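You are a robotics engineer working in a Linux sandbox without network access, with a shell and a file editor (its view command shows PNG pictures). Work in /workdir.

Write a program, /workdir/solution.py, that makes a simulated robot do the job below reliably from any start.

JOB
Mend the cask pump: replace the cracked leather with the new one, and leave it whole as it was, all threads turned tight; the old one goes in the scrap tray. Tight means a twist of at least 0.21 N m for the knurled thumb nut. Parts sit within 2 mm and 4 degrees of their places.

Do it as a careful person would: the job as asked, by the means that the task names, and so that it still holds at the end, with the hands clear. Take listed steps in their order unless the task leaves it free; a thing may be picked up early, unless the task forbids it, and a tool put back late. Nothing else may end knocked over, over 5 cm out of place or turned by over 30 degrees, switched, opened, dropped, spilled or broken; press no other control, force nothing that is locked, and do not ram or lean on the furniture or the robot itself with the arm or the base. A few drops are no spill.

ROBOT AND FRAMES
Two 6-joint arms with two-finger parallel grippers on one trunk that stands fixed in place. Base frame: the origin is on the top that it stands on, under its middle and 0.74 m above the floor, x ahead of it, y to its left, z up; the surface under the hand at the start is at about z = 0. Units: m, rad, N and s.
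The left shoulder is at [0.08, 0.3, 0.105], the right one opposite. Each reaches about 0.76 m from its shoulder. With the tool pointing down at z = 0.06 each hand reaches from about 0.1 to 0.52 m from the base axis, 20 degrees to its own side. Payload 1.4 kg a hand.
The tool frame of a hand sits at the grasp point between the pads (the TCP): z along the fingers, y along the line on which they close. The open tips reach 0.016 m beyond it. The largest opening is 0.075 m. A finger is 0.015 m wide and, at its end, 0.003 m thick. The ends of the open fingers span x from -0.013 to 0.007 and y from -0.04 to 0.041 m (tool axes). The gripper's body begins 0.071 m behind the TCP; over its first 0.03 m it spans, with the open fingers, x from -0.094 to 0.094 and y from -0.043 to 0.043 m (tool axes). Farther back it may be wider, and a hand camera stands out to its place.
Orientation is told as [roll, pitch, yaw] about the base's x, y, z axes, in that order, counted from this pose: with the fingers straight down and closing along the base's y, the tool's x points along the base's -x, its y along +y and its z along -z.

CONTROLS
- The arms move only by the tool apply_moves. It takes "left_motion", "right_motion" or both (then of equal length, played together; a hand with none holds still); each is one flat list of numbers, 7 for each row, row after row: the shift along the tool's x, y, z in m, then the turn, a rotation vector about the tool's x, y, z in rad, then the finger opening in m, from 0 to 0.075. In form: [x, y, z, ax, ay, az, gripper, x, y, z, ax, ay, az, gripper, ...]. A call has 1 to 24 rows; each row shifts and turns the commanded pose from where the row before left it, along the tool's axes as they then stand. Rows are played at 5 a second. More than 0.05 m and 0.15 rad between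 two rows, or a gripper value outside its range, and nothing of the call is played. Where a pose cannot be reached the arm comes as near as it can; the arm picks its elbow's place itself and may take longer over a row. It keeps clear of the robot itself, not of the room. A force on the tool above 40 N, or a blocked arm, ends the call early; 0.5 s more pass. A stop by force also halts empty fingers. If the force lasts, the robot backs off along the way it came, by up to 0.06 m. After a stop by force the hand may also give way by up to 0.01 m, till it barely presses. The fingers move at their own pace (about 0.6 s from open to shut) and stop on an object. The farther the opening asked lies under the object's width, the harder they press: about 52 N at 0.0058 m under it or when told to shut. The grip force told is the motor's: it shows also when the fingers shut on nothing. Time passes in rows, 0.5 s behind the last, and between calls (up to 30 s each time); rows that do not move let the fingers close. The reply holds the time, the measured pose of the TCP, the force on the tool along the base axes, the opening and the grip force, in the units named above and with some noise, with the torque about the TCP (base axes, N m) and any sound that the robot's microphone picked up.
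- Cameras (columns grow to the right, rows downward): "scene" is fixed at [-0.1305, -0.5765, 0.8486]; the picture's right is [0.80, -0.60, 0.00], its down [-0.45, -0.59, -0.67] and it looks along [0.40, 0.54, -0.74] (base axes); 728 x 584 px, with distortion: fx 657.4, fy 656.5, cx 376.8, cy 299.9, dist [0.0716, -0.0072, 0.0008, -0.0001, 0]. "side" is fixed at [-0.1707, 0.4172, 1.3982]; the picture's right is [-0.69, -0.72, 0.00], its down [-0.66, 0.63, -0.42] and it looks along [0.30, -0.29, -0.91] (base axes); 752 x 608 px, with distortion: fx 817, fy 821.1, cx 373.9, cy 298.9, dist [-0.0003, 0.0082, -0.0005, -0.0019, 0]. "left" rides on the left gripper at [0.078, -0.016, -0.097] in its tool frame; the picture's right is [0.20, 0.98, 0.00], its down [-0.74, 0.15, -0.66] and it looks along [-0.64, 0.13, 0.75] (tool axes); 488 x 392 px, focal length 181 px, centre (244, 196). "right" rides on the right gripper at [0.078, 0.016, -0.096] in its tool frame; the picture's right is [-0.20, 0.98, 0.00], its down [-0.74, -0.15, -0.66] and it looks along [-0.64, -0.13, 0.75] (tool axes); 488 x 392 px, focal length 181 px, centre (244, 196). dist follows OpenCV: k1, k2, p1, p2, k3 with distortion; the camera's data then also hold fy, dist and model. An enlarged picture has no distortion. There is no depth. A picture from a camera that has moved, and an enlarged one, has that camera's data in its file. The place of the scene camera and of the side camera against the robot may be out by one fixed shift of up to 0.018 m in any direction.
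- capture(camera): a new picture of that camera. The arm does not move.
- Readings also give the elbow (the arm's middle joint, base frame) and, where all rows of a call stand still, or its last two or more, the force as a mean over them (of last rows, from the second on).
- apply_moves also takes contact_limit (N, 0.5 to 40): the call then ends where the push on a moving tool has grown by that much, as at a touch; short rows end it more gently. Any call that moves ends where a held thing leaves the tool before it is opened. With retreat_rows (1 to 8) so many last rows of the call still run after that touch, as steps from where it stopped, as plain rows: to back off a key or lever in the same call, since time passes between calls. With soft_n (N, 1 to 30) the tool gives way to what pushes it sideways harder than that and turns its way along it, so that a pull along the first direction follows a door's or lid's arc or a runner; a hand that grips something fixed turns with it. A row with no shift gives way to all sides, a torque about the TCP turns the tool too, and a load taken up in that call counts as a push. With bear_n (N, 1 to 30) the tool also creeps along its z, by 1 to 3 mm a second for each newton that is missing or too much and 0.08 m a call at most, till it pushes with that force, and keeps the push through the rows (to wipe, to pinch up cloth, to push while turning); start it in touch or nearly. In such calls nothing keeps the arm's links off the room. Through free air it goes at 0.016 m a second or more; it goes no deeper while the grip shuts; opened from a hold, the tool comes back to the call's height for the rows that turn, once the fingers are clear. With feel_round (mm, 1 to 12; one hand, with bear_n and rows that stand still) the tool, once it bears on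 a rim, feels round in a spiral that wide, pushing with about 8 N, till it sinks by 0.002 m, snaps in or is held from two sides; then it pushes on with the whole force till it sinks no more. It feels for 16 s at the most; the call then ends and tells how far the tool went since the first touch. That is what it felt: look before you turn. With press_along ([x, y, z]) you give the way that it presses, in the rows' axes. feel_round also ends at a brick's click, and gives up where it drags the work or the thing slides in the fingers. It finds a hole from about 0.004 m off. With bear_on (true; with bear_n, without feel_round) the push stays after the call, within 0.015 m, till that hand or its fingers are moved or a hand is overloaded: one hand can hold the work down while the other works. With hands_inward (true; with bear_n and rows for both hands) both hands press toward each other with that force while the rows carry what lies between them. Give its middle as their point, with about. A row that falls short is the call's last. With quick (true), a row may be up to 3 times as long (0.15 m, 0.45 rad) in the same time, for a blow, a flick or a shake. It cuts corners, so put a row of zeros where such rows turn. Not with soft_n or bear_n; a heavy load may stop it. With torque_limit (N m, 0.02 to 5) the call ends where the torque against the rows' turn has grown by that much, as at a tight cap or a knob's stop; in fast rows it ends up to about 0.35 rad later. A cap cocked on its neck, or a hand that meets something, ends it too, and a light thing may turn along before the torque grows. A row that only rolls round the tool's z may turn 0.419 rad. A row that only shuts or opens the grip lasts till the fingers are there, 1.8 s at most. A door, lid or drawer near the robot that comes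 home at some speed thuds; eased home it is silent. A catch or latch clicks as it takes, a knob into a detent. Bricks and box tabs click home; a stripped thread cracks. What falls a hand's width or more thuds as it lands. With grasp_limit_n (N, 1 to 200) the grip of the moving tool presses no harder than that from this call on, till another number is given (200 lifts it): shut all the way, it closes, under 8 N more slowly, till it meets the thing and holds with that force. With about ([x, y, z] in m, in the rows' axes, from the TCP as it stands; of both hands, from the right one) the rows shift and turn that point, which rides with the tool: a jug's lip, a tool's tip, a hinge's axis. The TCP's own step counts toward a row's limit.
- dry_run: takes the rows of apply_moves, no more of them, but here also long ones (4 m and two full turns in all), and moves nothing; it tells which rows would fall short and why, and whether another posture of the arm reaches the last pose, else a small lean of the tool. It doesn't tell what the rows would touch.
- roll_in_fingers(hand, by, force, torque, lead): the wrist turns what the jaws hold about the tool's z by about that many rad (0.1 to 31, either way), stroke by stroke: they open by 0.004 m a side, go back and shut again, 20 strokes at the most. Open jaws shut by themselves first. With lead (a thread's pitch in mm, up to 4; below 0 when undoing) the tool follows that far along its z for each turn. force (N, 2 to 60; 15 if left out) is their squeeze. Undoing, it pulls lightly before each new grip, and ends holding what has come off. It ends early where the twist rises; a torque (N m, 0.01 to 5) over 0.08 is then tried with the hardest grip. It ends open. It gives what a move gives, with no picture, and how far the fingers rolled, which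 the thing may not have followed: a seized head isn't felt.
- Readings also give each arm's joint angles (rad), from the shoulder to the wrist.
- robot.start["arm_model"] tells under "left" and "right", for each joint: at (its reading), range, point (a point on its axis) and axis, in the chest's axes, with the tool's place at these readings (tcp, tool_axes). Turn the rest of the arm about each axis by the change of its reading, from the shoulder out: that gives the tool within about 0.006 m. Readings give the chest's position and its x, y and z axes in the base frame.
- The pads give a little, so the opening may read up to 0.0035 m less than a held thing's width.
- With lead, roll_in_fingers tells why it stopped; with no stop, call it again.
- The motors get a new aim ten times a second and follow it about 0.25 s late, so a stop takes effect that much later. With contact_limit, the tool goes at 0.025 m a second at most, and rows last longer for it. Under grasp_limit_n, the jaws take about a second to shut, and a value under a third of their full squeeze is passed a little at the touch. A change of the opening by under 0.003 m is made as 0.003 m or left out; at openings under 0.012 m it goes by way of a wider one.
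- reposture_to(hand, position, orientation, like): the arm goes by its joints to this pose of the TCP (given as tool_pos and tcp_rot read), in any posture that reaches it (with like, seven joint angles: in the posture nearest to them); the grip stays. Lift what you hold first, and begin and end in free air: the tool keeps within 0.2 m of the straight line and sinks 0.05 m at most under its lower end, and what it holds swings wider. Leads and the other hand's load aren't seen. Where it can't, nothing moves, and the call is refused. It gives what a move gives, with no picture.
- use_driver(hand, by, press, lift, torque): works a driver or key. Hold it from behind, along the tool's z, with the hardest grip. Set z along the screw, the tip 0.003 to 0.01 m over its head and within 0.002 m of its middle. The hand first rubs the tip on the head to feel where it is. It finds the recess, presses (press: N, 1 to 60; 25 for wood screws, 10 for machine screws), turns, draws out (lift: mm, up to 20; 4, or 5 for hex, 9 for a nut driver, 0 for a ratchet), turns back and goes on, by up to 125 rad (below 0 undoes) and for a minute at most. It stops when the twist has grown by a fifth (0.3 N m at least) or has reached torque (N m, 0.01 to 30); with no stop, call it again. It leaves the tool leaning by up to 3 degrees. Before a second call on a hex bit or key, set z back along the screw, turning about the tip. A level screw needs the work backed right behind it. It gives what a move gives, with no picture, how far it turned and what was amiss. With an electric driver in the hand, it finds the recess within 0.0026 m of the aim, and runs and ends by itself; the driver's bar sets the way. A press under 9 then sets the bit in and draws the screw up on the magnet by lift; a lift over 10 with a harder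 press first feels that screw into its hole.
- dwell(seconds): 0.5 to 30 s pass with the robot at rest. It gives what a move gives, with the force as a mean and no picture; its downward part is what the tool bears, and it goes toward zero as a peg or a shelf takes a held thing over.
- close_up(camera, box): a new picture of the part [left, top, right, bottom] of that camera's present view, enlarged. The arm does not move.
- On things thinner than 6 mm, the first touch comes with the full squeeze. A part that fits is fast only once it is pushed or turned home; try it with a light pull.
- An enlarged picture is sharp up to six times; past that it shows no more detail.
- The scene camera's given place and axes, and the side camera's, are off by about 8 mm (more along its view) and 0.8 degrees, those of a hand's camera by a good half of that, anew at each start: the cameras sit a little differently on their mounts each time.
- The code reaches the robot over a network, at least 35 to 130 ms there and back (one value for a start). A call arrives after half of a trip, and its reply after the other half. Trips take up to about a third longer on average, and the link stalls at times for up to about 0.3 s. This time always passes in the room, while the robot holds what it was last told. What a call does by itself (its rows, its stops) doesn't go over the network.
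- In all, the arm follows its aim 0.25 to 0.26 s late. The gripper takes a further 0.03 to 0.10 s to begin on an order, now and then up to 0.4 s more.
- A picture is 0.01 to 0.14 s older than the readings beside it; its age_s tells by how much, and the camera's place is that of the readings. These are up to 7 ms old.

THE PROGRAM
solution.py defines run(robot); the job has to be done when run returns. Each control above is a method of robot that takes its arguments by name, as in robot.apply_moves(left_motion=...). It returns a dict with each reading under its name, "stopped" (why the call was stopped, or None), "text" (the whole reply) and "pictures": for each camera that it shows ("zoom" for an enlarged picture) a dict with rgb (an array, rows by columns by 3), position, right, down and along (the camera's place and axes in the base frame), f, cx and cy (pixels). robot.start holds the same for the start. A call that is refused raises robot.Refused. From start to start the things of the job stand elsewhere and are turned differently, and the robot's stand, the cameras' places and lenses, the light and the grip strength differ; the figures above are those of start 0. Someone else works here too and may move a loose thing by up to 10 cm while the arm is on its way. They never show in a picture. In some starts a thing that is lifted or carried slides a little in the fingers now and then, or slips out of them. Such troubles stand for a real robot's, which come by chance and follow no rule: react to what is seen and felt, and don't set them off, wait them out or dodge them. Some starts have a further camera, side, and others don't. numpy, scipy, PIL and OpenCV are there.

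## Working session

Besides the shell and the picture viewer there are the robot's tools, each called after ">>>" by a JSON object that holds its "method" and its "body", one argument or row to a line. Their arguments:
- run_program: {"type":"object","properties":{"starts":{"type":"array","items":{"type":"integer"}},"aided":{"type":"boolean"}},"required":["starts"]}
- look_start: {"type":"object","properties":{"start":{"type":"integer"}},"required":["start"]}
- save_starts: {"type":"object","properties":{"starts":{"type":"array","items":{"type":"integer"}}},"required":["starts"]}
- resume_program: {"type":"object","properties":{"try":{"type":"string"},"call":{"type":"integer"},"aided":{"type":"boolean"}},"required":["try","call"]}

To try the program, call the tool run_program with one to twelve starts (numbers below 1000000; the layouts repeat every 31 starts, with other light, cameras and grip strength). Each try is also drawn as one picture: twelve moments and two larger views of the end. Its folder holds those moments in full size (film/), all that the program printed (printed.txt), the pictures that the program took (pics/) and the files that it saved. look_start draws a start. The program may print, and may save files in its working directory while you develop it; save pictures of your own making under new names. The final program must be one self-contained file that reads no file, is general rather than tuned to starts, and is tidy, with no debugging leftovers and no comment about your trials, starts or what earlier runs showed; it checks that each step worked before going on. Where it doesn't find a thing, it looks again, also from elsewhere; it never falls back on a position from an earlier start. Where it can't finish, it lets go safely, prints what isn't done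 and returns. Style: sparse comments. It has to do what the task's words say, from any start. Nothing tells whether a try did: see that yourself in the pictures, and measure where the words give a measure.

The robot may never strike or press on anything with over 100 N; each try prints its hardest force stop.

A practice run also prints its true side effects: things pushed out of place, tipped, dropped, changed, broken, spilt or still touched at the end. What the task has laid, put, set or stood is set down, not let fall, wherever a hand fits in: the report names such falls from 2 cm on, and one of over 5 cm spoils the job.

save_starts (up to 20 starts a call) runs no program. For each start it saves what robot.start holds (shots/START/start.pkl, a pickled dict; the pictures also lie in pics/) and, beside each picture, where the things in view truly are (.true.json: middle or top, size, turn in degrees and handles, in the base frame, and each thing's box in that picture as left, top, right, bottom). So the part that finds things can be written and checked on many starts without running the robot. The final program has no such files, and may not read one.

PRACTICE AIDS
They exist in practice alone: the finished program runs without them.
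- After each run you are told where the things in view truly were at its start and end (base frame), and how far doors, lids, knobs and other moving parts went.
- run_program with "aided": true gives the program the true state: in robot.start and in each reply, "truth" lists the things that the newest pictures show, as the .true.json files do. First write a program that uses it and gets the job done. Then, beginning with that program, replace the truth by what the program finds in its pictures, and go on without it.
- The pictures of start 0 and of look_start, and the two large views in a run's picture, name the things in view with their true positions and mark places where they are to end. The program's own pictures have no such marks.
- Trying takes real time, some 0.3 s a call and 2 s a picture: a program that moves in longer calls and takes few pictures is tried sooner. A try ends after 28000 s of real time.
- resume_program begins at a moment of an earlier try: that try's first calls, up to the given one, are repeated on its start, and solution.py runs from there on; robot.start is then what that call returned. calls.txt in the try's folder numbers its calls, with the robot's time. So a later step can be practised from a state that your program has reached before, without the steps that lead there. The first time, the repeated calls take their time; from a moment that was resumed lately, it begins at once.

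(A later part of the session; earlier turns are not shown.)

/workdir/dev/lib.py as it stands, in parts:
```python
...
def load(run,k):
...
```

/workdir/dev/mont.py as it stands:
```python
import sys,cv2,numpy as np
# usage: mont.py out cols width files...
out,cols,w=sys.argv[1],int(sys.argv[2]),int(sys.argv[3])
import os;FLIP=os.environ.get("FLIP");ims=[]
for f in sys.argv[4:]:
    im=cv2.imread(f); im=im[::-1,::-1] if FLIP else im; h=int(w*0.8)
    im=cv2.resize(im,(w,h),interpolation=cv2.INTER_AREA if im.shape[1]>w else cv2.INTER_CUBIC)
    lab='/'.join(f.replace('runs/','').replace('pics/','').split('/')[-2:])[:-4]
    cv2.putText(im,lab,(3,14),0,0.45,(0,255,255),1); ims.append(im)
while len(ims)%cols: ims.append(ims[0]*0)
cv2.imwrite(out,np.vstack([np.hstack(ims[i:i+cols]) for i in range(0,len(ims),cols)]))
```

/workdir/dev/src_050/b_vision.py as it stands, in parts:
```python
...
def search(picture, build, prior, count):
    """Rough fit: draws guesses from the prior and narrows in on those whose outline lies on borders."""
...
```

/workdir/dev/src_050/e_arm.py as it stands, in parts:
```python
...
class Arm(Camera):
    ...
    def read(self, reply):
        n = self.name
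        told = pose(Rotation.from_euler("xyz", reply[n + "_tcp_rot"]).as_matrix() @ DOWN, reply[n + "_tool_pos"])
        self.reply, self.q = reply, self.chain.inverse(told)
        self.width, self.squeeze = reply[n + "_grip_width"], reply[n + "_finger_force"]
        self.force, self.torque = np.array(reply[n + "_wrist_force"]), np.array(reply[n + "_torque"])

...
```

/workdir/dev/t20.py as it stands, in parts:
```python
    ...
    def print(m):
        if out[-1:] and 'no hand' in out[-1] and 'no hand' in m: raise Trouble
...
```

View /workdir/runs/052_start8154/film.png

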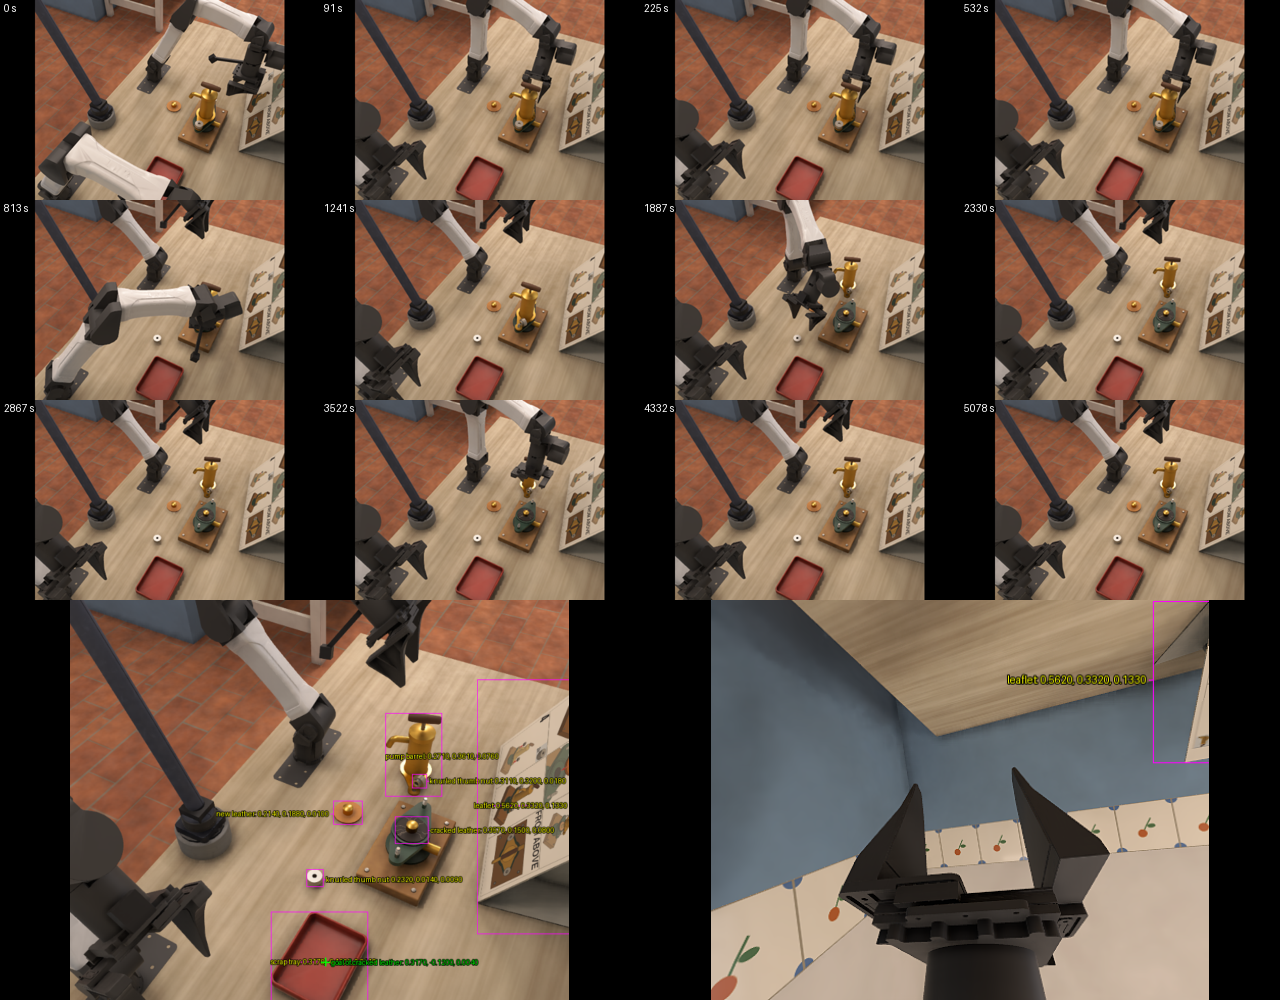

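```bash
cd /workdir && ls runs/052_start8154/pics | grep png | tail -30 | tr '\n' ' '; awk '$2>1000 && $2<1500' runs/052_start8154/calls.txt | awk '{print $1,$2,$4}' | awk 'NR%12==0' | tr '\n' ';'
```

```text
961_zoom.png 962_zoom.png 963_zoom.png 964_zoom.png 967_zoom.png 971_zoom.png 972_zoom.png 973_zoom.png 974_zoom.png 975_zoom.png 976_zoom.png 977_zoom.png 978_zoom.png 979_zoom.png 980_zoom.png 981_zoom.png 982_zoom.png 983_zoom.png 984_zoom.png 985_zoom.png 986_zoom.png 987_zoom.png 988_zoom.png 993_zoom.png 994_zoom.png 995_zoom.png 996_zoom.png 997_zoom.png 998_zoom.png 999_zoom.png 690 1019.8 apply_moves;702 1036.6 apply_moves;714 1055.1 apply_moves;726 1074.9 apply_moves;738 1092.7 apply_moves;750 1110.7 apply_moves;762 1129.5 apply_moves;774 1149.5 apply_moves;786 1164.5 apply_moves;798 1182.0 apply_moves;810 1207.2 apply_moves;822 1228.7 close_up;834 1258.9 close_up;846 1291.7 close_up;858 1319.5 apply_moves;870 1339.1 apply_moves;882 1369.7 close_up;894 1413.6 close_up;906 1450.4 close_up;918 1482.2 close_up;
```

```bash
cd /workdir && sed -n '795,1010p' runs/052_start8154/calls.txt | awk '{printf "%s:%s ", $1, substr($4,1,1) substr($4,2,1)}'; echo; python - <<'EOF'
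import json,glob,re
fs=sorted(glob.glob('/workdir/runs/052_start8154/pics/*.json'),key=lambda f:int(re.search(r'/(\d+)_[a-z]+\.',f).group(1)))
for f in fs:
    n=int(re.search(r'/(\d+)_[a-z]+\.',f).group(1))
    if 795<n<1200:
        d=json.load(open(f))
        p=d.get('position')
        if p and p[2]<0.6: print(n,[round(x,2) for x in p],end='; ')
EOF
```

```text
795:ap 796:ap 797:ap 798:ap 799:ap 800:ap 801:re 802:re 803:ap 804:ap 805:ap 806:dr 807:ap 808:ap 809:dr 810:ap 811:ap 812:ca 813:cl 814:cl 815:dr 816:ap 817:ap 818:ap 819:cl 820:cl 821:cl 822:cl 823:cl 824:cl 825:cl 826:cl 827:cl 828:cl 829:cl 830:cl 831:cl 832:cl 833:cl 834:cl 835:cl 836:cl 837:cl 838:cl 839:cl 840:cl 841:cl 842:cl 843:dr 844:ap 845:ap 846:cl 847:dr 848:ap 849:cl 850:dr 851:ap 852:cl 853:ap 854:cl 855:ap 856:ap 857:ap 858:ap 859:ap 860:ap 861:ap 862:ap 863:dr 864:ap 865:cl 866:ap 867:cl 868:ap 869:ap 870:ap 871:re 872:ap 873:ap 874:cl 875:dr 876:ap 877:cl 878:cl 879:cl 880:cl 881:cl 882:cl 883:cl 884:cl 885:cl 886:cl 887:cl 888:cl 889:cl 890:cl 891:cl 892:cl 893:cl 894:cl 895:cl 896:cl 897:cl 898:cl 899:cl 900:cl 901:dr 902:ap 903:cl 904:dr 905:ap 906:cl 907:cl 908:cl 909:cl 910:cl 911:cl 912:cl 913:cl 914:cl 915:cl 916:cl 917:cl 918:cl 919:cl 920:cl 921:cl 922:cl 923:cl 924:dr 925:ap 926:dr 927:ap 928:cl 929:cl 930:cl 931:cl 932:cl 933:cl 934:cl 935:cl 936:cl 937:cl 938:cl 939:cl 940:cl 941:cl 942:cl 943:cl 944:cl 945:cl 946:cl 947:dr 948:ap 949:dr 950:ap 951:cl 952:dr 953:ap 954:cl 955:cl 956:cl 957:cl 958:cl 959:cl 960:cl 961:cl 962:cl 963:cl 964:cl 965:cl 966:cl 967:cl 968:cl 969:cl 970:cl 971:cl 972:cl 973:cl 974:cl 975:cl 976:cl 977:cl 978:cl 979:cl 980:cl 981:cl 982:cl 983:cl 984:cl 985:cl 986:cl 987:cl 988:cl 989:cl 990:dr 991:ap 992:dr 993:ap 994:ap 995:cl 996:dr 997:ap 998:ap 999:cl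 1000:cl 1001:cl 1002:cl 1003:cl 1004:cl 1005:cl 1006:cl 1007:cl 1008:cl 1009:cl 1010:cl 
800 [0.24, 0.03, 0.12]; 811 [0.24, 0.03, 0.13]; 820 [0.24, 0.03, 0.12]; 829 [0.24, 0.03, 0.13]; 835 [0.39, -0.03, 0.12]; 840 [0.24, 0.03, 0.13]; 849 [0.39, -0.03, 0.12]; 855 [0.24, 0.03, 0.12]; 873 [0.21, 0.09, 0.15]; 874 [0.21, 0.09, 0.15]; 875 [0.21, 0.09, 0.15]; 908 [0.22, 0.02, 0.16]; 912 [0.21, 0.22, 0.29]; 915 [0.21, 0.22, 0.23]; 917 [0.24, 0.2, 0.2]; 928 [0.16, 0.38, 0.15]; 930 [0.16, 0.38, 0.12]; 937 [0.13, 0.39, 0.15]; 967 [0.27, 0.35, 0.2]; 971 [0.07, 0.16, 0.23]; 972 [0.07, 0.16, 0.23]; 973 [0.07, 0.16, 0.23]; 974 [0.06, 0.16, 0.23]; 975 [0.06, 0.16, 0.23]; 976 [0.06, 0.16, 0.23]; 993 [0.2, 0.01, 0.12]; 994 [0.13, 0.29, 0.28]; 995 [0.13, 0.29, 0.28]; 996 [0.13, 0.29, 0.29]; 997 [0.13, 0.29, 0.29]; 998 [0.13, 0.29, 0.29]; 999 [0.13, 0.29, 0.29]; 1017 [0.27, 0.35, 0.2]; 1020 [0.29, 0.34, 0.19]; 1021 [0.29, 0.34, 0.19]; 1022 [0.29, 0.34, 0.19]; 1023 [0.29, 0.34, 0.19]; 1024 [0.29, 0.34, 0.19]; 1025 [0.29, 0.34, 0.19]; 1039 [0.29, 0.34, 0.19]; 1040 [0.29, 0.34, 0.19]; 1041 [0.29, 0.34, 0.19]; 1042 [0.29, 0.34, 0.19]; 1043 [0.29, 0.34, 0.19]; 1044 [0.29, 0.34, 0.19]; 1063 [0.59, -0.29, 0.07]; 1067 [0.06, 0.06, 0.24]; 1068 [0.06, 0.06, 0.24]; 1069 [0.06, 0.06, 0.24]; 1070 [0.06, 0.06, 0.24]; 1071 [0.06, 0.06, 0.24]; 1072 [0.06, 0.06, 0.24]; 1085 [0.06, 0.06, 0.24]; 1086 [0.06, 0.06, 0.24]; 1087 [0.06, 0.06, 0.24]; 1106 [0.25, 0.4, 0.18]; 1111 [0.41, -0.15, 0.19]; 1112 [0.41, -0.15, 0.19]; 1130 [0.26, 0.17, 0.11]; 1165 [-0.0, 0.13, 0.19]; 1166 [-0.0, 0.13, 0.19]; 1167 [-0.0, 0.13, 0.19]; 1168 [-0.0, 0.13, 0.19]; 1169 [-0.0, 0.13, 0.19]; 1170 [-0.0, 0.13, 0.19]; 1171 [-0.0, 0.13, 0.19]; 1186 [-0.0, 0.13, 0.19]; 1187 [-0.0, 0.13, 0.19]; 
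```

```bash
cd /workdir && ls runs/052_start8154/pics/*.png | sed 's/.*\///' | sort -n | sed -n '1,12p;$p' | tr '\n' ' '; cat runs/052_start8154/pics/800_zoom.json | head -c 600; echo; python dev/mont.py /tmp/m.png 4 320 $(for n in 800 835 855 873 908 912 917 928 937 967 1017 1020; do ls runs/052_start8154/pics/${n}_*.png | head -1; done)
```

```text
000_left.png 000_right.png 000_scene.png 000_side.png 002_zoom.png 004_zoom.png 005_zoom.png 006_zoom.png 007_zoom.png 009_zoom.png 010_side.png 011_scene.png 2296_zoom.png {"position": [0.2405, 0.0287, 0.1238], "right": [-0.4795, 0.8529, 0.2067], "down": [0.1496, -0.1526, 0.9769], "along": [0.8647, 0.4993, -0.0545], "f": 344.4, "cx": 217.3, "cy": 263.7, "age_s": 0.096}
```

View /tmp/m.png

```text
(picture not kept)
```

```bash
cd /workdir && python - <<'EOF'
import json,glob,re
for run in ('7092',):
    fs=sorted(glob.glob(f'/workdir/runs/052_start{run}/pics/*.json'),key=lambda f:int(re.search(r'/(\d+)_[a-z]+\.',f).group(1)))
    for f in fs:
        n=int(re.search(r'/(\d+)_[a-z]+\.',f).group(1))
        if 600<n<1130:
            d=json.load(open(f))
            p=d.get('position')
            if p and 0.135<p[2]<0.6: print(n,[round(x,2) for x in p],end='; ')
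EOF
```

```text
699 [0.34, -0.14, 0.14]; 715 [0.17, 0.16, 0.26]; 719 [0.18, 0.17, 0.2]; 721 [0.2, 0.14, 0.17]; 745 [0.22, -0.07, 0.17]; 748 [0.22, -0.07, 0.15]; 807 [0.23, -0.05, 0.15]; 816 [0.22, -0.07, 0.15]; 821 [0.25, 0.22, 0.17]; 822 [0.25, 0.22, 0.17]; 823 [0.25, 0.22, 0.17]; 828 [0.14, 0.26, 0.22]; 831 [0.14, 0.26, 0.15]; 851 [0.11, 0.21, 0.22]; 854 [0.25, 0.22, 0.17]; 855 [0.25, 0.22, 0.17]; 856 [0.25, 0.22, 0.17]; 861 [0.14, 0.26, 0.22]; 865 [0.14, 0.26, 0.15]; 882 [0.11, 0.2, 0.22]; 885 [0.15, 0.13, 0.17]; 886 [0.15, 0.13, 0.17]; 887 [0.15, 0.13, 0.17]; 892 [0.14, 0.26, 0.22]; 895 [0.14, 0.26, 0.15]; 911 [0.11, 0.21, 0.22]; 914 [0.18, 0.17, 0.17]; 915 [0.18, 0.17, 0.17]; 916 [0.18, 0.17, 0.17]; 922 [0.14, 0.26, 0.22]; 925 [0.14, 0.26, 0.15]; 941 [0.11, 0.21, 0.22]; 944 [0.21, 0.2, 0.17]; 945 [0.21, 0.2, 0.17]; 946 [0.21, 0.2, 0.17]; 951 [0.14, 0.26, 0.22]; 954 [0.14, 0.26, 0.15]; 973 [0.15, 0.16, 0.22]; 977 [0.21, 0.2, 0.17]; 978 [0.21, 0.2, 0.17]; 979 [0.21, 0.2, 0.17]; 984 [0.14, 0.26, 0.22]; 987 [0.14, 0.26, 0.15]; 996 [0.24, 0.16, 0.22]; 999 [0.12, -0.11, 0.17]; 1007 [0.12, -0.11, 0.17]; 1014 [0.12, -0.11, 0.17]; 1022 [0.21, 0.19, 0.23]; 1023 [0.12, -0.11, 0.16]; 
```

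View /workdir/runs/052_start7092/film.png

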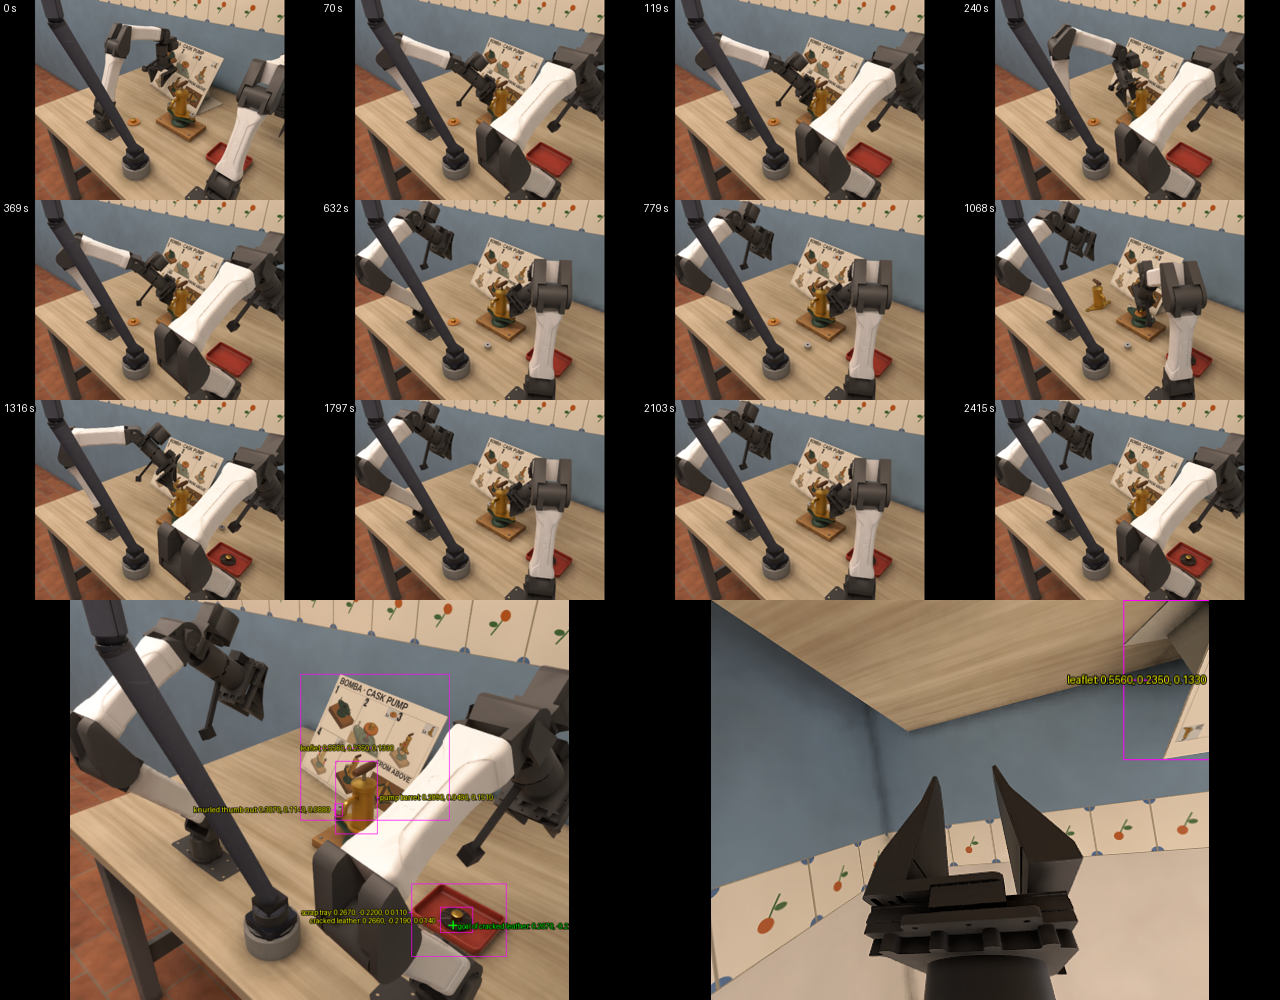

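```bash
cd /workdir && ls runs/052_start7092/pics/*.png | sed 's/.*\///' | sort -n | awk -F_ '$1>=719 && $1<=1000 {printf "%s ", $1}'; echo; python - <<'EOF'
L=[l.split() for l in open('/workdir/runs/052_start7092/calls.txt')]
print(' '.join(f"{l[0]}:{l[1]}{l[3][:2]}" for l in L[775:830]))
EOF
FLIP=1 python dev/mont.py /tmp/m.png 3 420 $(for n in 721 833 867 897 956 989; do ls runs/052_start7092/pics/${n}_*.png | head -1; done)
```

```text
719 721 731 733 740 745 748 750 761 762 765 767 773 792 795 797 807 809 816 821 822 823 828 831 833 846 847 848 851 854 855 856 861 865 867 877 878 879 882 885 886 887 892 895 897 906 907 908 911 914 915 916 922 925 927 936 937 938 941 944 945 946 951 954 956 968 969 970 973 977 978 979 984 987 989 996 999 
776:1094.2ap 777:1095.5ap 778:1096.9ap 779:1098.2ap 780:1099.6ap 781:1100.5ap 782:1101.5ap 783:1102.4ap 784:1103.1ap 785:1105.3ap 786:1105.4dr 787:1108.3ap 788:1108.3cl 789:1108.4cl 790:1108.5cl 791:1110.0dr 792:1113.4ap 793:1113.4cl 794:1113.7dr 795:1117.1ap 796:1117.1ca 797:1117.3cl 798:1117.5cl 799:1117.8dr 800:1121.3ap 801:1121.5dr 802:1123.9ap 803:1124.0cl 804:1124.2dr 805:1126.7ap 806:1126.7cl 807:1129.3ap 808:1129.4cl 809:1130.5ap 810:1131.8ap 811:1132.7ap 812:1134.0ap 813:1134.7re 814:1135.6ap 815:1137.9ap 816:1138.0dr 817:1141.0ap 818:1141.0cl 819:1141.1cl 820:1141.2cl 821:1142.7dr 822:1146.0ap 823:1146.1cl 824:1146.3dr 825:1149.1ap 826:1149.1ca 827:1149.3cl 828:1149.5cl 829:1149.8dr 830:1153.9ap
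```

View /tmp/m.png

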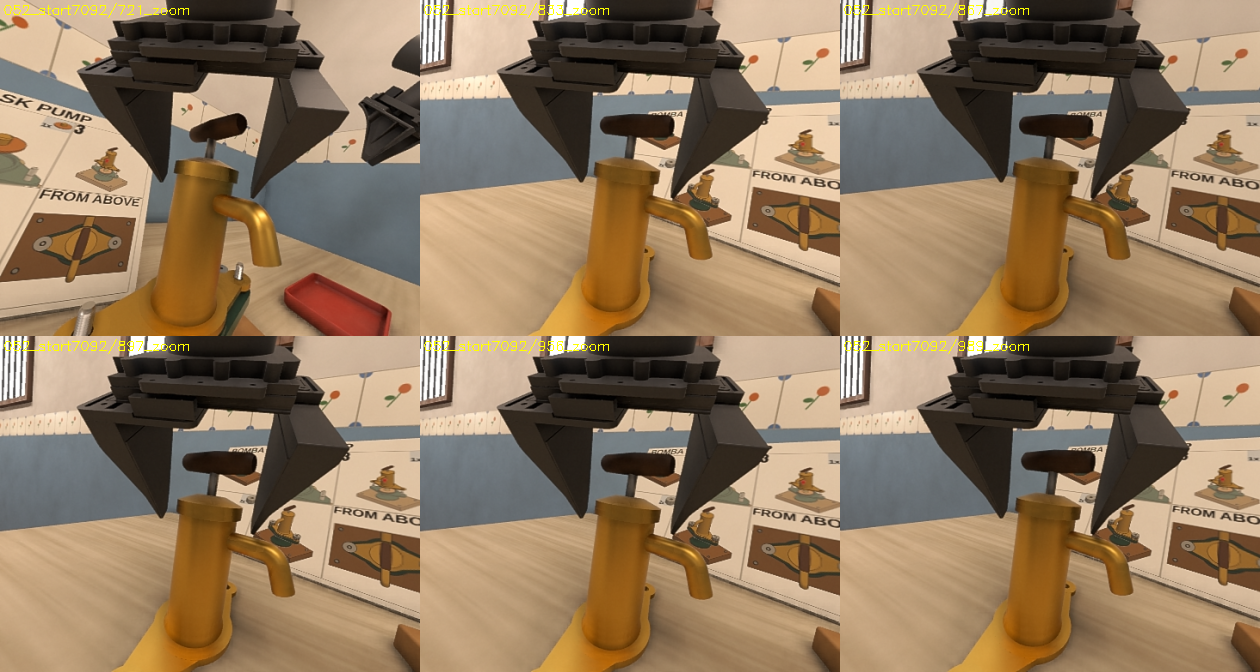

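```bash
cd /workdir && python - <<'EOF'
import glob,re,collections
rows=collections.defaultdict(list)
for f in sorted(glob.glob('runs/0[3-4]*/printed.txt')):
    L=open(f,errors='ignore').read().split('\n')
    for i,l in enumerate(L):
        m=re.search(r'take barrel (\w+) ([\d.]+) (-?\d+) (-?\d+)',l)
        if m:
            az=abs(int(m.group(3))); az=min(az,180-az)
            out='ok'
            for k in L[i+1:i+200]:
                if re.search(r'\btake |strokes',k): break
                if 'Held up' in k: out=k[k.index('Held up')+13:][:22]+'@'+f[5:20]; break
                if 'width' in k: out='W'+k[-22:]; break
            rows[(int(round(az/10)*10),int(m.group(4)))].append(out)
for k in sorted(rows): print(k,rows[k].count('ok'),[o for o in rows[k] if o!='ok'])
EOF
```

```text
(no output)
```

```bash
cd /workdir && cat dev/build.py | head -60; ls dev/*.py | tr '\n' ' '; cat dev/t20.py
```

```text
# usage: build.py [aided] [last=N] [resume=run:step]
import sys,glob,base64,pickle,zlib
o=dict(a.split('=') if '=' in a else (a,1) for a in sys.argv[1:])
s=''.join(open(f).read() for f in sorted(glob.glob('src/[a-z]_*.py')))+open('dev/harness.py').read()
R=None
if 'resume' in o:
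    r,k=o['resume'].split(':');b=open(f'runs/{r}/state{k}.pkl','rb').read();R=(int(k),base64.b64encode(b));print('resume at call',pickle.loads(zlib.decompress(b))['n'])
s+=f"\nRESUME={R!r}\nAIDED={'aided' in o}\nLAST={o.get('last',99)}\n"
if 'extra' in o: s+=open(o['extra']).read()
open('solution.py','w').write(s)
dev/base0.py dev/build.py dev/ed.py dev/final.py dev/final_049.py dev/final_050.py dev/harness.py dev/kin0.py dev/lib.py dev/mont.py dev/nutset.py dev/ov.py dev/pm.py dev/spotset.py dev/t1.py dev/t10.py dev/t11.py dev/t12.py dev/t13.py dev/t14.py dev/t15.py dev/t16.py dev/t17.py dev/t18.py dev/t19.py dev/t2.py dev/t20.py dev/t21.py dev/t22.py dev/t23.py dev/t24.py dev/t25.py dev/t26.py dev/t27.py dev/t28.py dev/t29.py dev/t3.py dev/t30.py dev/t31.py dev/t32.py dev/t33.py dev/t34.py dev/t35.py dev/t36.py dev/t37.py dev/t38.py dev/t39.py dev/t4.py dev/t40.py dev/t41.py dev/t42.py dev/t43.py dev/t5.py dev/t6.py dev/t7.py dev/t8.py dev/t9.py dev/x0.py dev/x1.py dev/x2.py dev/x20.py dev/x21.py dev/x22.py dev/x23.py dev/x24.py dev/x25.py dev/x26.py dev/x3.py dev/x4.py dev/x5.py dev/x6.py dev/x7.py dev/xdrop.py # kinematic dry run of the whole job on true layouts; args: mode seed layouts...
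exec(open('dev/lib.py').read())
import traceback
from multiprocessing import Pool
cv2.setNumThreads(1)
MODE,SEED=sys.argv[1],int(sys.argv[2])
def one(s):
    global log,log_trouble,print
    r=Fake(s);r.Refused=KeyError;j=Job(r);O=shift(*-r.C);out=[];rng=np.random.default_rng(s+100*SEED);t0=time.time();worst=[(1,'')]
    def log(*a):
        if a[0] in(('take','strokes') if MODE=='plain' else ('take',) if MODE=='move' else ('turn up',)): out.append(' '.join(str(x) for x in a if not isinstance(x,np.ndarray)).replace(' leather','').replace('left','L').replace('right','R').replace('take ',''))
    def log_trouble(e):
        out.append(f'!!{e} {traceback.extract_tb(e.__traceback__)[-1].name}')
        if 'free way' in str(e):
            L=list(traceback.walk_tb(e.__traceback__))[-1][0].f_locals
            out.append(str([(np.round(q,2).tolist(),round(x*1000+3)) for q,x in L['ends']])+'/'.join(f.name for f in traceback.extract_tb(e.__traceback__)));raise e
    for a in j.arms+j.cameras: a.origin=O
    def at(n,d=90): t=r.tr[n];return O@shift(*t['centre'][:2])@spin((t['yaw']+d)*DEG)
    j.mast.T=O;j.base.T=np.eye(4);j.barrel.T=j.barrel.homes[0];j.leaflet.T=at('leaflet')@nudge(rng.normal(size=6)*[.01,.01,0,0,0,.04]-[.008,0,0,0,0,0]);j.tray.T=at('scrap tray');j.new.T=at('new leather')
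    for n,T in zip(j.nuts,STUDS): n.T=T
    for a in j.arms:
        a.error[6:12]=rng.normal(size=6)*[.005,.005,.005,.04,.04,.04];a.q=a.aim=REST-a.error[6:12]
        def follow(path,rest=1,a=a,**k):
            names=[f.name for f in traceback.extract_stack()]
            if not a.held: a.width=a.grip
            if 'travel' not in names:
                near=min(j.known(j.base,j.tray),key=lambda t:norm(gap(t.pose(),a.tool())[:3])-.6*t.size*(t is j.barrel))
                for q in path: worst[0]=min(worst[0],(round(j.room(a,q,ignore=a.held or near)*1000,1),'/'.join(names[-4:-1])+' '+(a.held or near).name+' vs '+min(j.known(a.held or near),key=lambda t:distance(np.vstack(a.balls(q)),t.solids,t.pose(),.1)-.02*(t in(j.leaflet,j.mast))).name))
            elif a.held and MODE=='drop' and a.held is VICTIM and not DONE:
                DONE.append(1);t=a.held;a.q=a.aim=path[len(path)//2]-a.error[6:12];t.give(None)
                while True:
                    ang=rng.choice([90,180] if t in j.nuts else [91,115,63,106] if t is j.barrel else [180]);T=t.settled(shift(*(t.T[:2,3]+rng.normal(size=2)*.06))@spin(rng.uniform(0,7))@pose(rot([0,ang*DEG,0]))@spin({115:90,63:161,106:128}.get(ang,0)*DEG*rng.choice([-1,1])))
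                    if clear(t,T): break
                t.T=T;out.append(f'DROP {ang} {T[:2,3]*1000}');a.width=0;raise Lost(t,'slipped')
            a.q=a.aim=path[-1]-a.error[6:12];return True
        def set_grip(w,a=a,**k): a.grip=w;a.width=w+.012*('grip' in [f.name for f in traceback.extract_stack()][-2])
        a.follow,a.set_grip,a.bear,a.allows=follow,set_grip,lambda l:None,lambda p:True
        a.settle=lambda T,*x,a=a,**k:a.move(T)*0
    def clear(t,T):
        P=np.c_[apply(T,t.points),np.zeros(len(t.points))]
        return all(distance(P,o.solids,o.pose(),.1)>.002 for o in j.known(t)) and j.floor(T[:3,3],t)==0 and norm(T[:3,3]-j.foot_near(T[:3,3]))>.12
    DONE=[];VICTIM=j.nuts[rng.integers(2)] if len(sys.argv)<4 or sys.argv[3].isdigit() else getattr(j,sys.argv[3])
    j.look=lambda *a,**k:True
    def find(t):
        if not t.over_pump(): j.stand_back()
        if not j.face(t.middle(),.17+t.size): out.append('noface')
    j.find=find
    for th in j.threads:
        def unscrew(th=th): th.grip(th.low);th.turn(th.high-th.low);th.grip(th.low);th.heights=[THREAD]*9;th.turn(th.high-th.low);th.comes_off();j.lift(th.nut)
        def run_down(th=th): th.plan();th.set_on();th.turn(th.low-th.high);th.heights=[0]*9;th.grip(th.high);th.idle=[0];th.leave()
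        def tighten(th=th): th.grip(th.high);th.leave();return True
        th.unscrew,th.run_down,th.tighten=unscrew,run_down,tighten
    def print(m):
        if out[-1:] and 'no hand' in out[-1] and 'no hand' in m: raise Trouble
    try:
        for step in (j.take_off_nuts,j.take_off_barrel,j.scrap_old_leather,j.seat_new_leather,j.refit_barrel,j.put_on_nuts,j.tighten_nuts,j.stand_back):
            if MODE=='move':
                for t in {'seat_new_leather':[j.new],'refit_barrel':[j.barrel],'put_on_nuts':j.nuts}.get(step.__name__,[]):
                    for _ in range(99):
                        T=shift(*rot(UP*rng.uniform(0,7))[0]*rng.uniform(.04,.1))@t.T@spin(rng.normal()*.4)
                        if clear(t,T): t.T=T;break
            j.persist(step)
        res='ok'
    except Trouble as e: res='FAIL'
    del print
    return f'{s} {res} {time.time()-t0:.0f}s {worst[0][0]} {worst[0][1]} | '+'; '.join(dict.fromkeys(out))
with Pool() as p:
    for o in p.imap(one,[int(a) for a in sys.argv[3:] if a.isdigit()] or range(31)): print(o,flush=True)
```

```bash
cd /workdir && ls runs/048_start139 | head -20 | tr '\n' ' '; cat dev/harness.py dev/lib.py
```

```text
calls.txt film film.png fit0027.jpg fit0030.jpg fit0035.jpg fit0038.jpg fit0053.jpg fit0110.jpg fit0160.jpg fit0300.jpg fit0310.jpg fit0340.jpg fit0351.jpg fit0365.jpg fit0370.jpg fit0372.jpg fit0378.jpg fit0384.jpg fit0440.jpg import pickle,base64,time,zlib,traceback
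np.set_printoptions(precision=1,suppress=True,linewidth=190)
class Spy:
    def __init__(s,r): s.r=r;s.n=0;s.truth={};s.start=r.start;s.Refused=r.Refused;s.t=0
    def __getattr__(s,k):
        def f(**kw):
            s.n+=1;o=getattr(s.r,k)(**kw);s.t=o.get('t',s.t)
            if k in('capture','close_up'): s.truth=o.get('truth',[])
            else:
                x=[l for l in o['text'].split('\n') if not l.startswith(('left','right','chest','t:','stop'))]
                if x and k=='apply_moves': log('TEXT',x)
            return o
        return f
LOGF=[]
def log(*a):
    if not LOGF: LOGF.append(open('log.txt','w'))
    print(f'[{SPY.n} {SPY.t:.0f}s]',*a,file=LOGF[0],flush=True)
def vs_truth(t,P):
    if not SPY.truth or JOB.C is None or P is None or JOB.base.T is None: return ''
    V=np.vstack([x.points for x in t.solids]);c=apply(P,(V.min(0)+V.max(0))/2)
    tr=[x for x in SPY.truth if t.name in x['name'] and 'centre' in x]
    if not tr: return ''
    x=min(tr,key=lambda x:norm(x['centre']-JOB.C-c));return f" err{(c+JOB.C-x['centre'])*1000} true tilt {x['tilt']}"
def overlay(name,line,hits,flip=True):
    im=cv2.resize(line.picture.rgb[...,::-1],None,fx=1.5,fy=1.5)
    for uv,h in zip(line.uv,hits): cv2.circle(im,tuple(((uv+.5)*1.5).astype(int).tolist()),1,(0,255,0) if h else (0,0,255),-1)
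    cv2.imwrite(f'{name}{SPY.n:04d}.jpg',im[::-1,::-1] if im.shape[1]<800 else im,[cv2.IMWRITE_JPEG_QUALITY,80])
def log_look(arm,fit,doubts,seen):
    s=''
    for k,t in enumerate(doubts):
        P=inv(fit.scene[0][1])@fit.scene[k+1][1]
        s+=f' | {t.name} q{fit.quality(k+1):.2f}/{(fit.line.thing==k+1).sum()} d{fit.x[18+6*k:24+6*k]*1000} at{P[:3,3]*1000} lean {lean(P)/DEG:.1f}'+vs_truth(t,P)
    log('look',arm.name[0],'OK' if seen else 'FAIL',f'q{fit.quality():.2f}/{(fit.line.thing==0).sum()}',gap(arm.tool(),arm.tool(arm.error+fit.x[:18]))[:3]*1000,s)
    if not seen or 'sight' not in [f.name for f in traceback.extract_stack()] or SPY.n%10==0: overlay('fit',fit.line,fit.hits)
def log_match(picture,camera,thing,best):
    q,T=best
    if T is None: return log('match',thing.name,'none')
    log('match',thing.name,'from',camera[:3,3]*1000,f'q{q:.2f} at',T[:3,3]*1000,f'lean {lean(T)/DEG:.0f} yaw {heading(T[:3,0])/DEG:.0f}',vs_truth(thing,T))
    l=Outline(picture,[(thing.solids,inv(camera)@T),*JOB.scene(camera,thing)],1);o,g=l.measure(2);overlay('match',l,(abs(o)<1.3)&(g>.2))
def log_leaflet(j):
    T=inv(j.mast.T)@j.leaflet.T;log('leaflet',round(j.votes.max(),2),T[:2,3]*1000,round(heading(T[:3,0])/DEG),[(t["centre"], t["yaw"] + 90) for t in SPY.start.get("truth", []) if t["name"] == "leaflet"])
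def log_trouble(e): log('TROUBLE',e,[f'{f.name}:{f.lineno}' for f in traceback.extract_tb(e.__traceback__)])
def state(job):
    T=[(t.T,t.hand and t.hand.name,t.width) for t in job.things]
    A=[{k:v for k,v in vars(a).items() if k not in('robot','chain','wide','reply','partner','held','before')}|dict(before=a.before and dict(rgb=cv2.imencode('.png',a.before.rgb)[1],f=a.before.f,cx=a.before.centre[0]+.5,cy=a.before.centre[1]+.5,right=a.before.told[:3,0],down=a.before.told[:3,1],along=a.before.told[:3,2],position=a.before.told[:3,3])) for a in job.arms+job.cameras]
    H=[{**{k:v for k,v in vars(t).items() if k not in('job','nut','arm')},'arm':t.arm and t.arm.name} for t in job.threads]
    S={k:v for k,v in SPY.start.items() if k!='pictures'};S['pictures']={k:{**v,'rgb':np.zeros_like(v['rgb'])} for k,v in SPY.start['pictures'].items()}
    return dict(T=T,A=A,H=H,S=S,n=SPY.n,C=job.C)
def run(robot):
    global SPY,JOB
    SPY=Spy(robot);first=0
    if RESUME:
        first,st=RESUME[0],pickle.loads(zlib.decompress(base64.b64decode(RESUME[1])));SPY.start=st['S'];SPY.n=st['n']
        JOB=job=Job(SPY);job.C=st['C'];arms={a.name:a for a in job.arms}
        for a,d in zip(job.arms+job.cameras,st['A']): vars(a).update(d)
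        for a in job.cameras: a.before=Picture({**a.before,'rgb':cv2.imdecode(a.before['rgb'],1)})
        for t,d in zip(job.threads,st['H']): vars(t).update(d);t.arm=arms.get(t.arm);t.nut.errand=any_way_round(raised(t.stud,THREAD)),[t.arm],[t.tilt]
        for t,(T,h,w) in zip(job.things,st['T']): t.T,t.hand,t.width,t.parked=T,arms.get(h),w,T is not None and T[2,3]<.003
    else:
        JOB=job=Job(SPY);job.C=None
        for t in SPY.start.get('truth',[]):
            if t['name']=='pump barrel': job.C=(np.array(t['centre'])+[.018,0,0])*[1,1,0]
    try:
        for k,step in enumerate(job.steps()):
            if k<first: continue
            if k>LAST: break
            log('STEP',k,step.__name__,f'cpu {time.process_time():.0f}');k or job.look_round();job.persist(step)
            open(f'state{k+1}.pkl','wb').write(zlib.compress(pickle.dumps(state(job))))
        log('ALL DONE');print('ALL DONE')
    except Exception as e:
        log_trouble(e);print('GAVE UP',repr(e));job.give_up()
_follow=Arm.follow
def spy_follow(s,path,rest=1,push=0.0,**o):
    q0=s.q.copy();r=_follow(s,path,rest,push,**o)
    if r and rest:
        with open('lags.txt','a') as f: print(repr((SPY.n,s.name,[x.name for x in traceback.extract_stack()[-4:-1]],s.payload,s.rows_played,*[np.round(v,5).tolist() for v in (q0,s.q,s.aim,path[-1]-s.error[6:12],path[max(-3,-len(path))]-s.error[6:12],*s.drag(s.q,push))])),file=f)
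    return r
Arm.follow=spy_follow
import glob,json,pickle,time,sys
for f in sorted(glob.glob('src/[a-z]_*.py')): exec(compile(open(f).read(),f,'exec'))
_s=open('dev/pm.py').read();exec(_s[_s.index('def draw'):_s.index('FG=dict')])
np.set_printoptions(precision=1,suppress=True,linewidth=190)
log=lambda *a:None
log_leaflet=log_look=log_match=log_trouble=log
class Fake:
    def __init__(s,n):
        s.start=pickle.load(open(f'shots/{n}/start.pkl','rb'));s.tr={}
        for f in glob.glob(f'shots/{n}/pics/*.true.json'):
            for t in json.load(open(f))['things']: s.tr[t['name']]=t
        s.C=(np.array(s.tr['pump barrel']['centre'])+[.018,0,0])*[1,1,0]
    def capture(s,camera): return dict(pictures=s.start['pictures'])
    def close_up(s,camera,box):
        d=s.start['pictures'][camera];p=Picture(d);k=min(2.5,p.size[0]/(box[2]-box[0]))
        rgb=cv2.resize(p.rgb[box[1]:box[3],box[0]:box[2]],None,fx=k,fy=k,interpolation=cv2.INTER_CUBIC)
        return dict(pictures=dict(zoom={**d,'rgb':rgb,'dist':None,'f':d['f']*k,'cx':(d['cx']-box[0])*k,'cy':(d['cy']-box[1])*k}))
import zlib
def load(run,k):
    st=pickle.loads(zlib.decompress(open(f'runs/{run}/state{k}.pkl','rb').read()))
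    class R: start=st['S']
    job=Job(R);arms={a.name:a for a in job.arms}
    for a,d in zip(job.arms+job.cameras,st['A']): vars(a).update(d)
    for t,d in zip(job.threads,st['H']): vars(t).update(d);t.arm=arms.get(t.arm)
    for t,(T,h,w) in zip(job.things,st['T']): t.T,t.hand,t.width=T,arms.get(h),w
    return job

def pics(d):
    import os
    F=sorted(glob.glob(d+'/pics/*.png'),key=lambda f:int(os.path.basename(f).split('_')[0]))
    N=[int(l.split()[0]) for l in open(d+'/calls.txt') if 'capture' in l or 'close_up' in l]
    return list(zip(N,[f[:-3]+'json' for f in F[len(F)-len(N):]]))
def getpic(f):
    j=json.load(open(f));return Picture({**j,'rgb':cv2.imread(f[:-4]+'png')[...,::-1].copy()})
```

```bash
cd /workdir && python - <<'EOF'
import glob,re,collections
rows=collections.defaultdict(list)
for f in sorted(glob.glob('runs/0[2-4]*/log*.txt')):
    L=open(f,errors='ignore').read().split('\n')
    for i,l in enumerate(L):
        m=re.search(r'take barrel (\w+) ([\d.]+) (-?\d+) (-?\d+)',l)
        if m:
            az=abs(int(m.group(3))); az=min(az,180-az)
            out='ok'
            for k in L[i+1:i+200]:
                if re.search(r'\btake |strokes',k): break
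                if 'width' in k: out='W'+k[-22:]+'@'+f[5:18]; break
                if 'TROUBLE' in k.upper() or 'Held up' in k: out=k[:60]+'@'+f[5:18]; break
            rows[(int(round(az/10)*10),int(m.group(4)))].append(out)
for k in sorted(rows): print(k,rows[k].count('ok'),[o for o in rows[k] if o!='ok'])
EOF
```

```text
(0, 55) 1 []
(10, 45) 2 ["[800 1144s] TROUBLE the barrel isn't where it should be ['pe@040_start7/lo"]
(10, 65) 1 []
(20, 45) 8 ["[809 1113s] TROUBLE the barrel isn't where it should be ['pe@040_start18/l", "[938 1352s] TROUBLE the barrel was dropped ['persist:1947', @047_start17/l", "[986 1490s] TROUBLE the barrel was dropped ['persist:1947', @047_start21/l", "[1024 1517s] TROUBLE the barrel was dropped ['persist:1947',@047_start24/l", "[1040 1447s] TROUBLE the barrel was dropped ['persist:1947',@047_start28/l"]
(20, 55) 4 []
(20, 65) 1 []
(30, 45) 5 ["[806 1087s] TROUBLE the barrel slipped out ['persist:1956', @043_start59/l", "[1043 1600s] TROUBLE the barrel slipped out ['persist:1947',@047_start21/l"]
(30, 46) 1 []
(30, 55) 12 []
(30, 65) 3 ["[844 1201s] TROUBLE the barrel slipped out ['persist:1816', @036_start29/l"]
(40, 45) 10 ["[969 1358s] TROUBLE the barrel was dropped ['persist:1947', @047_start28/l"]
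(40, 55) 7 ["[717 1061s] TROUBLE the barrel slipped out ['persist:1955', @048_start128/"]
(40, 65) 2 []
(50, 45) 4 ["[877 1333s] TROUBLE the barrel was dropped ['persist:1947', @047_start23/l"]
(50, 55) 1 ["[1021 1554s] TROUBLE the barrel was dropped ['persist:1947',@047_start26/l"]
(50, 65) 0 ["[869 1161s] TROUBLE the barrel slipped out ['persist:1956', @043_start28/l"]
(60, 55) 19 ["[948 1307s] TROUBLE the barrel doesn't go down over the stud@030_start3/lo", "[837 1221s] TROUBLE the barrel doesn't go down over the stud@036_start26/l", "[1076 1555s] TROUBLE the barrel was dropped ['persist:1947',@047_start17/l", "[962 1462s] TROUBLE the barrel slipped out ['persist:1947', @047_start26/l"]
(60, 65) 20 []
(70, 45) 0 ['W10 1160s] width 0.0594@043_start27/l']
(70, 55) 0 ["[925 1515s] TROUBLE the barrel isn't seen ['persist:1665', '@030_start25/l", "[946 1620s] TROUBLE the barrel isn't seen ['persist:1665', '@030_start25/l", "[965 1720s] TROUBLE the barrel isn't seen ['persist:1665', '@030_start25/l", "[1015 1849s] TROUBLE the barrel isn't seen ['persist:1665', @030_start25/l", "[1035 1938s] TROUBLE the barrel isn't seen ['persist:1665', @030_start25/l", "[1054 2032s] TROUBLE the barrel isn't seen ['persist:1665', @030_start25/l"]
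(70, 65) 1 ["[1033 1458s] TROUBLE the barrel doesn't go down over the stu@036_start29/l"]
(80, 55) 1 ["[756 1068s] TROUBLE the barrel isn't seen ['persist:1665', '@030_start25/l", "[764 1082s] TROUBLE the barrel isn't seen ['persist:1665', '@030_start25/l", "[775 1098s] TROUBLE the barrel isn't between the fingers ['p@030_start25/l", "[806 1141s] TROUBLE the barrel doesn't stand where it was pu@030_start25/l", "[882 1310s] TROUBLE the barrel isn't seen ['persist:1665', '@030_start25/l", "[905 1408s] TROUBLE the barrel isn't between the fingers ['p@030_start25/l"]
(80, 65) 1 []
(90, 65) 2 ["[811 1147s] TROUBLE the barrel slipped out ['persist:1816', @036_start29/l"]
```

>>> {"method": "save_starts", "body": {
  "starts": [8154]
}}

```text
shots/8154: start.pkl, pics/000_scene.true.json, pics/000_right.true.json, pics/000_left.true.json, pics/000_side.true.json
```

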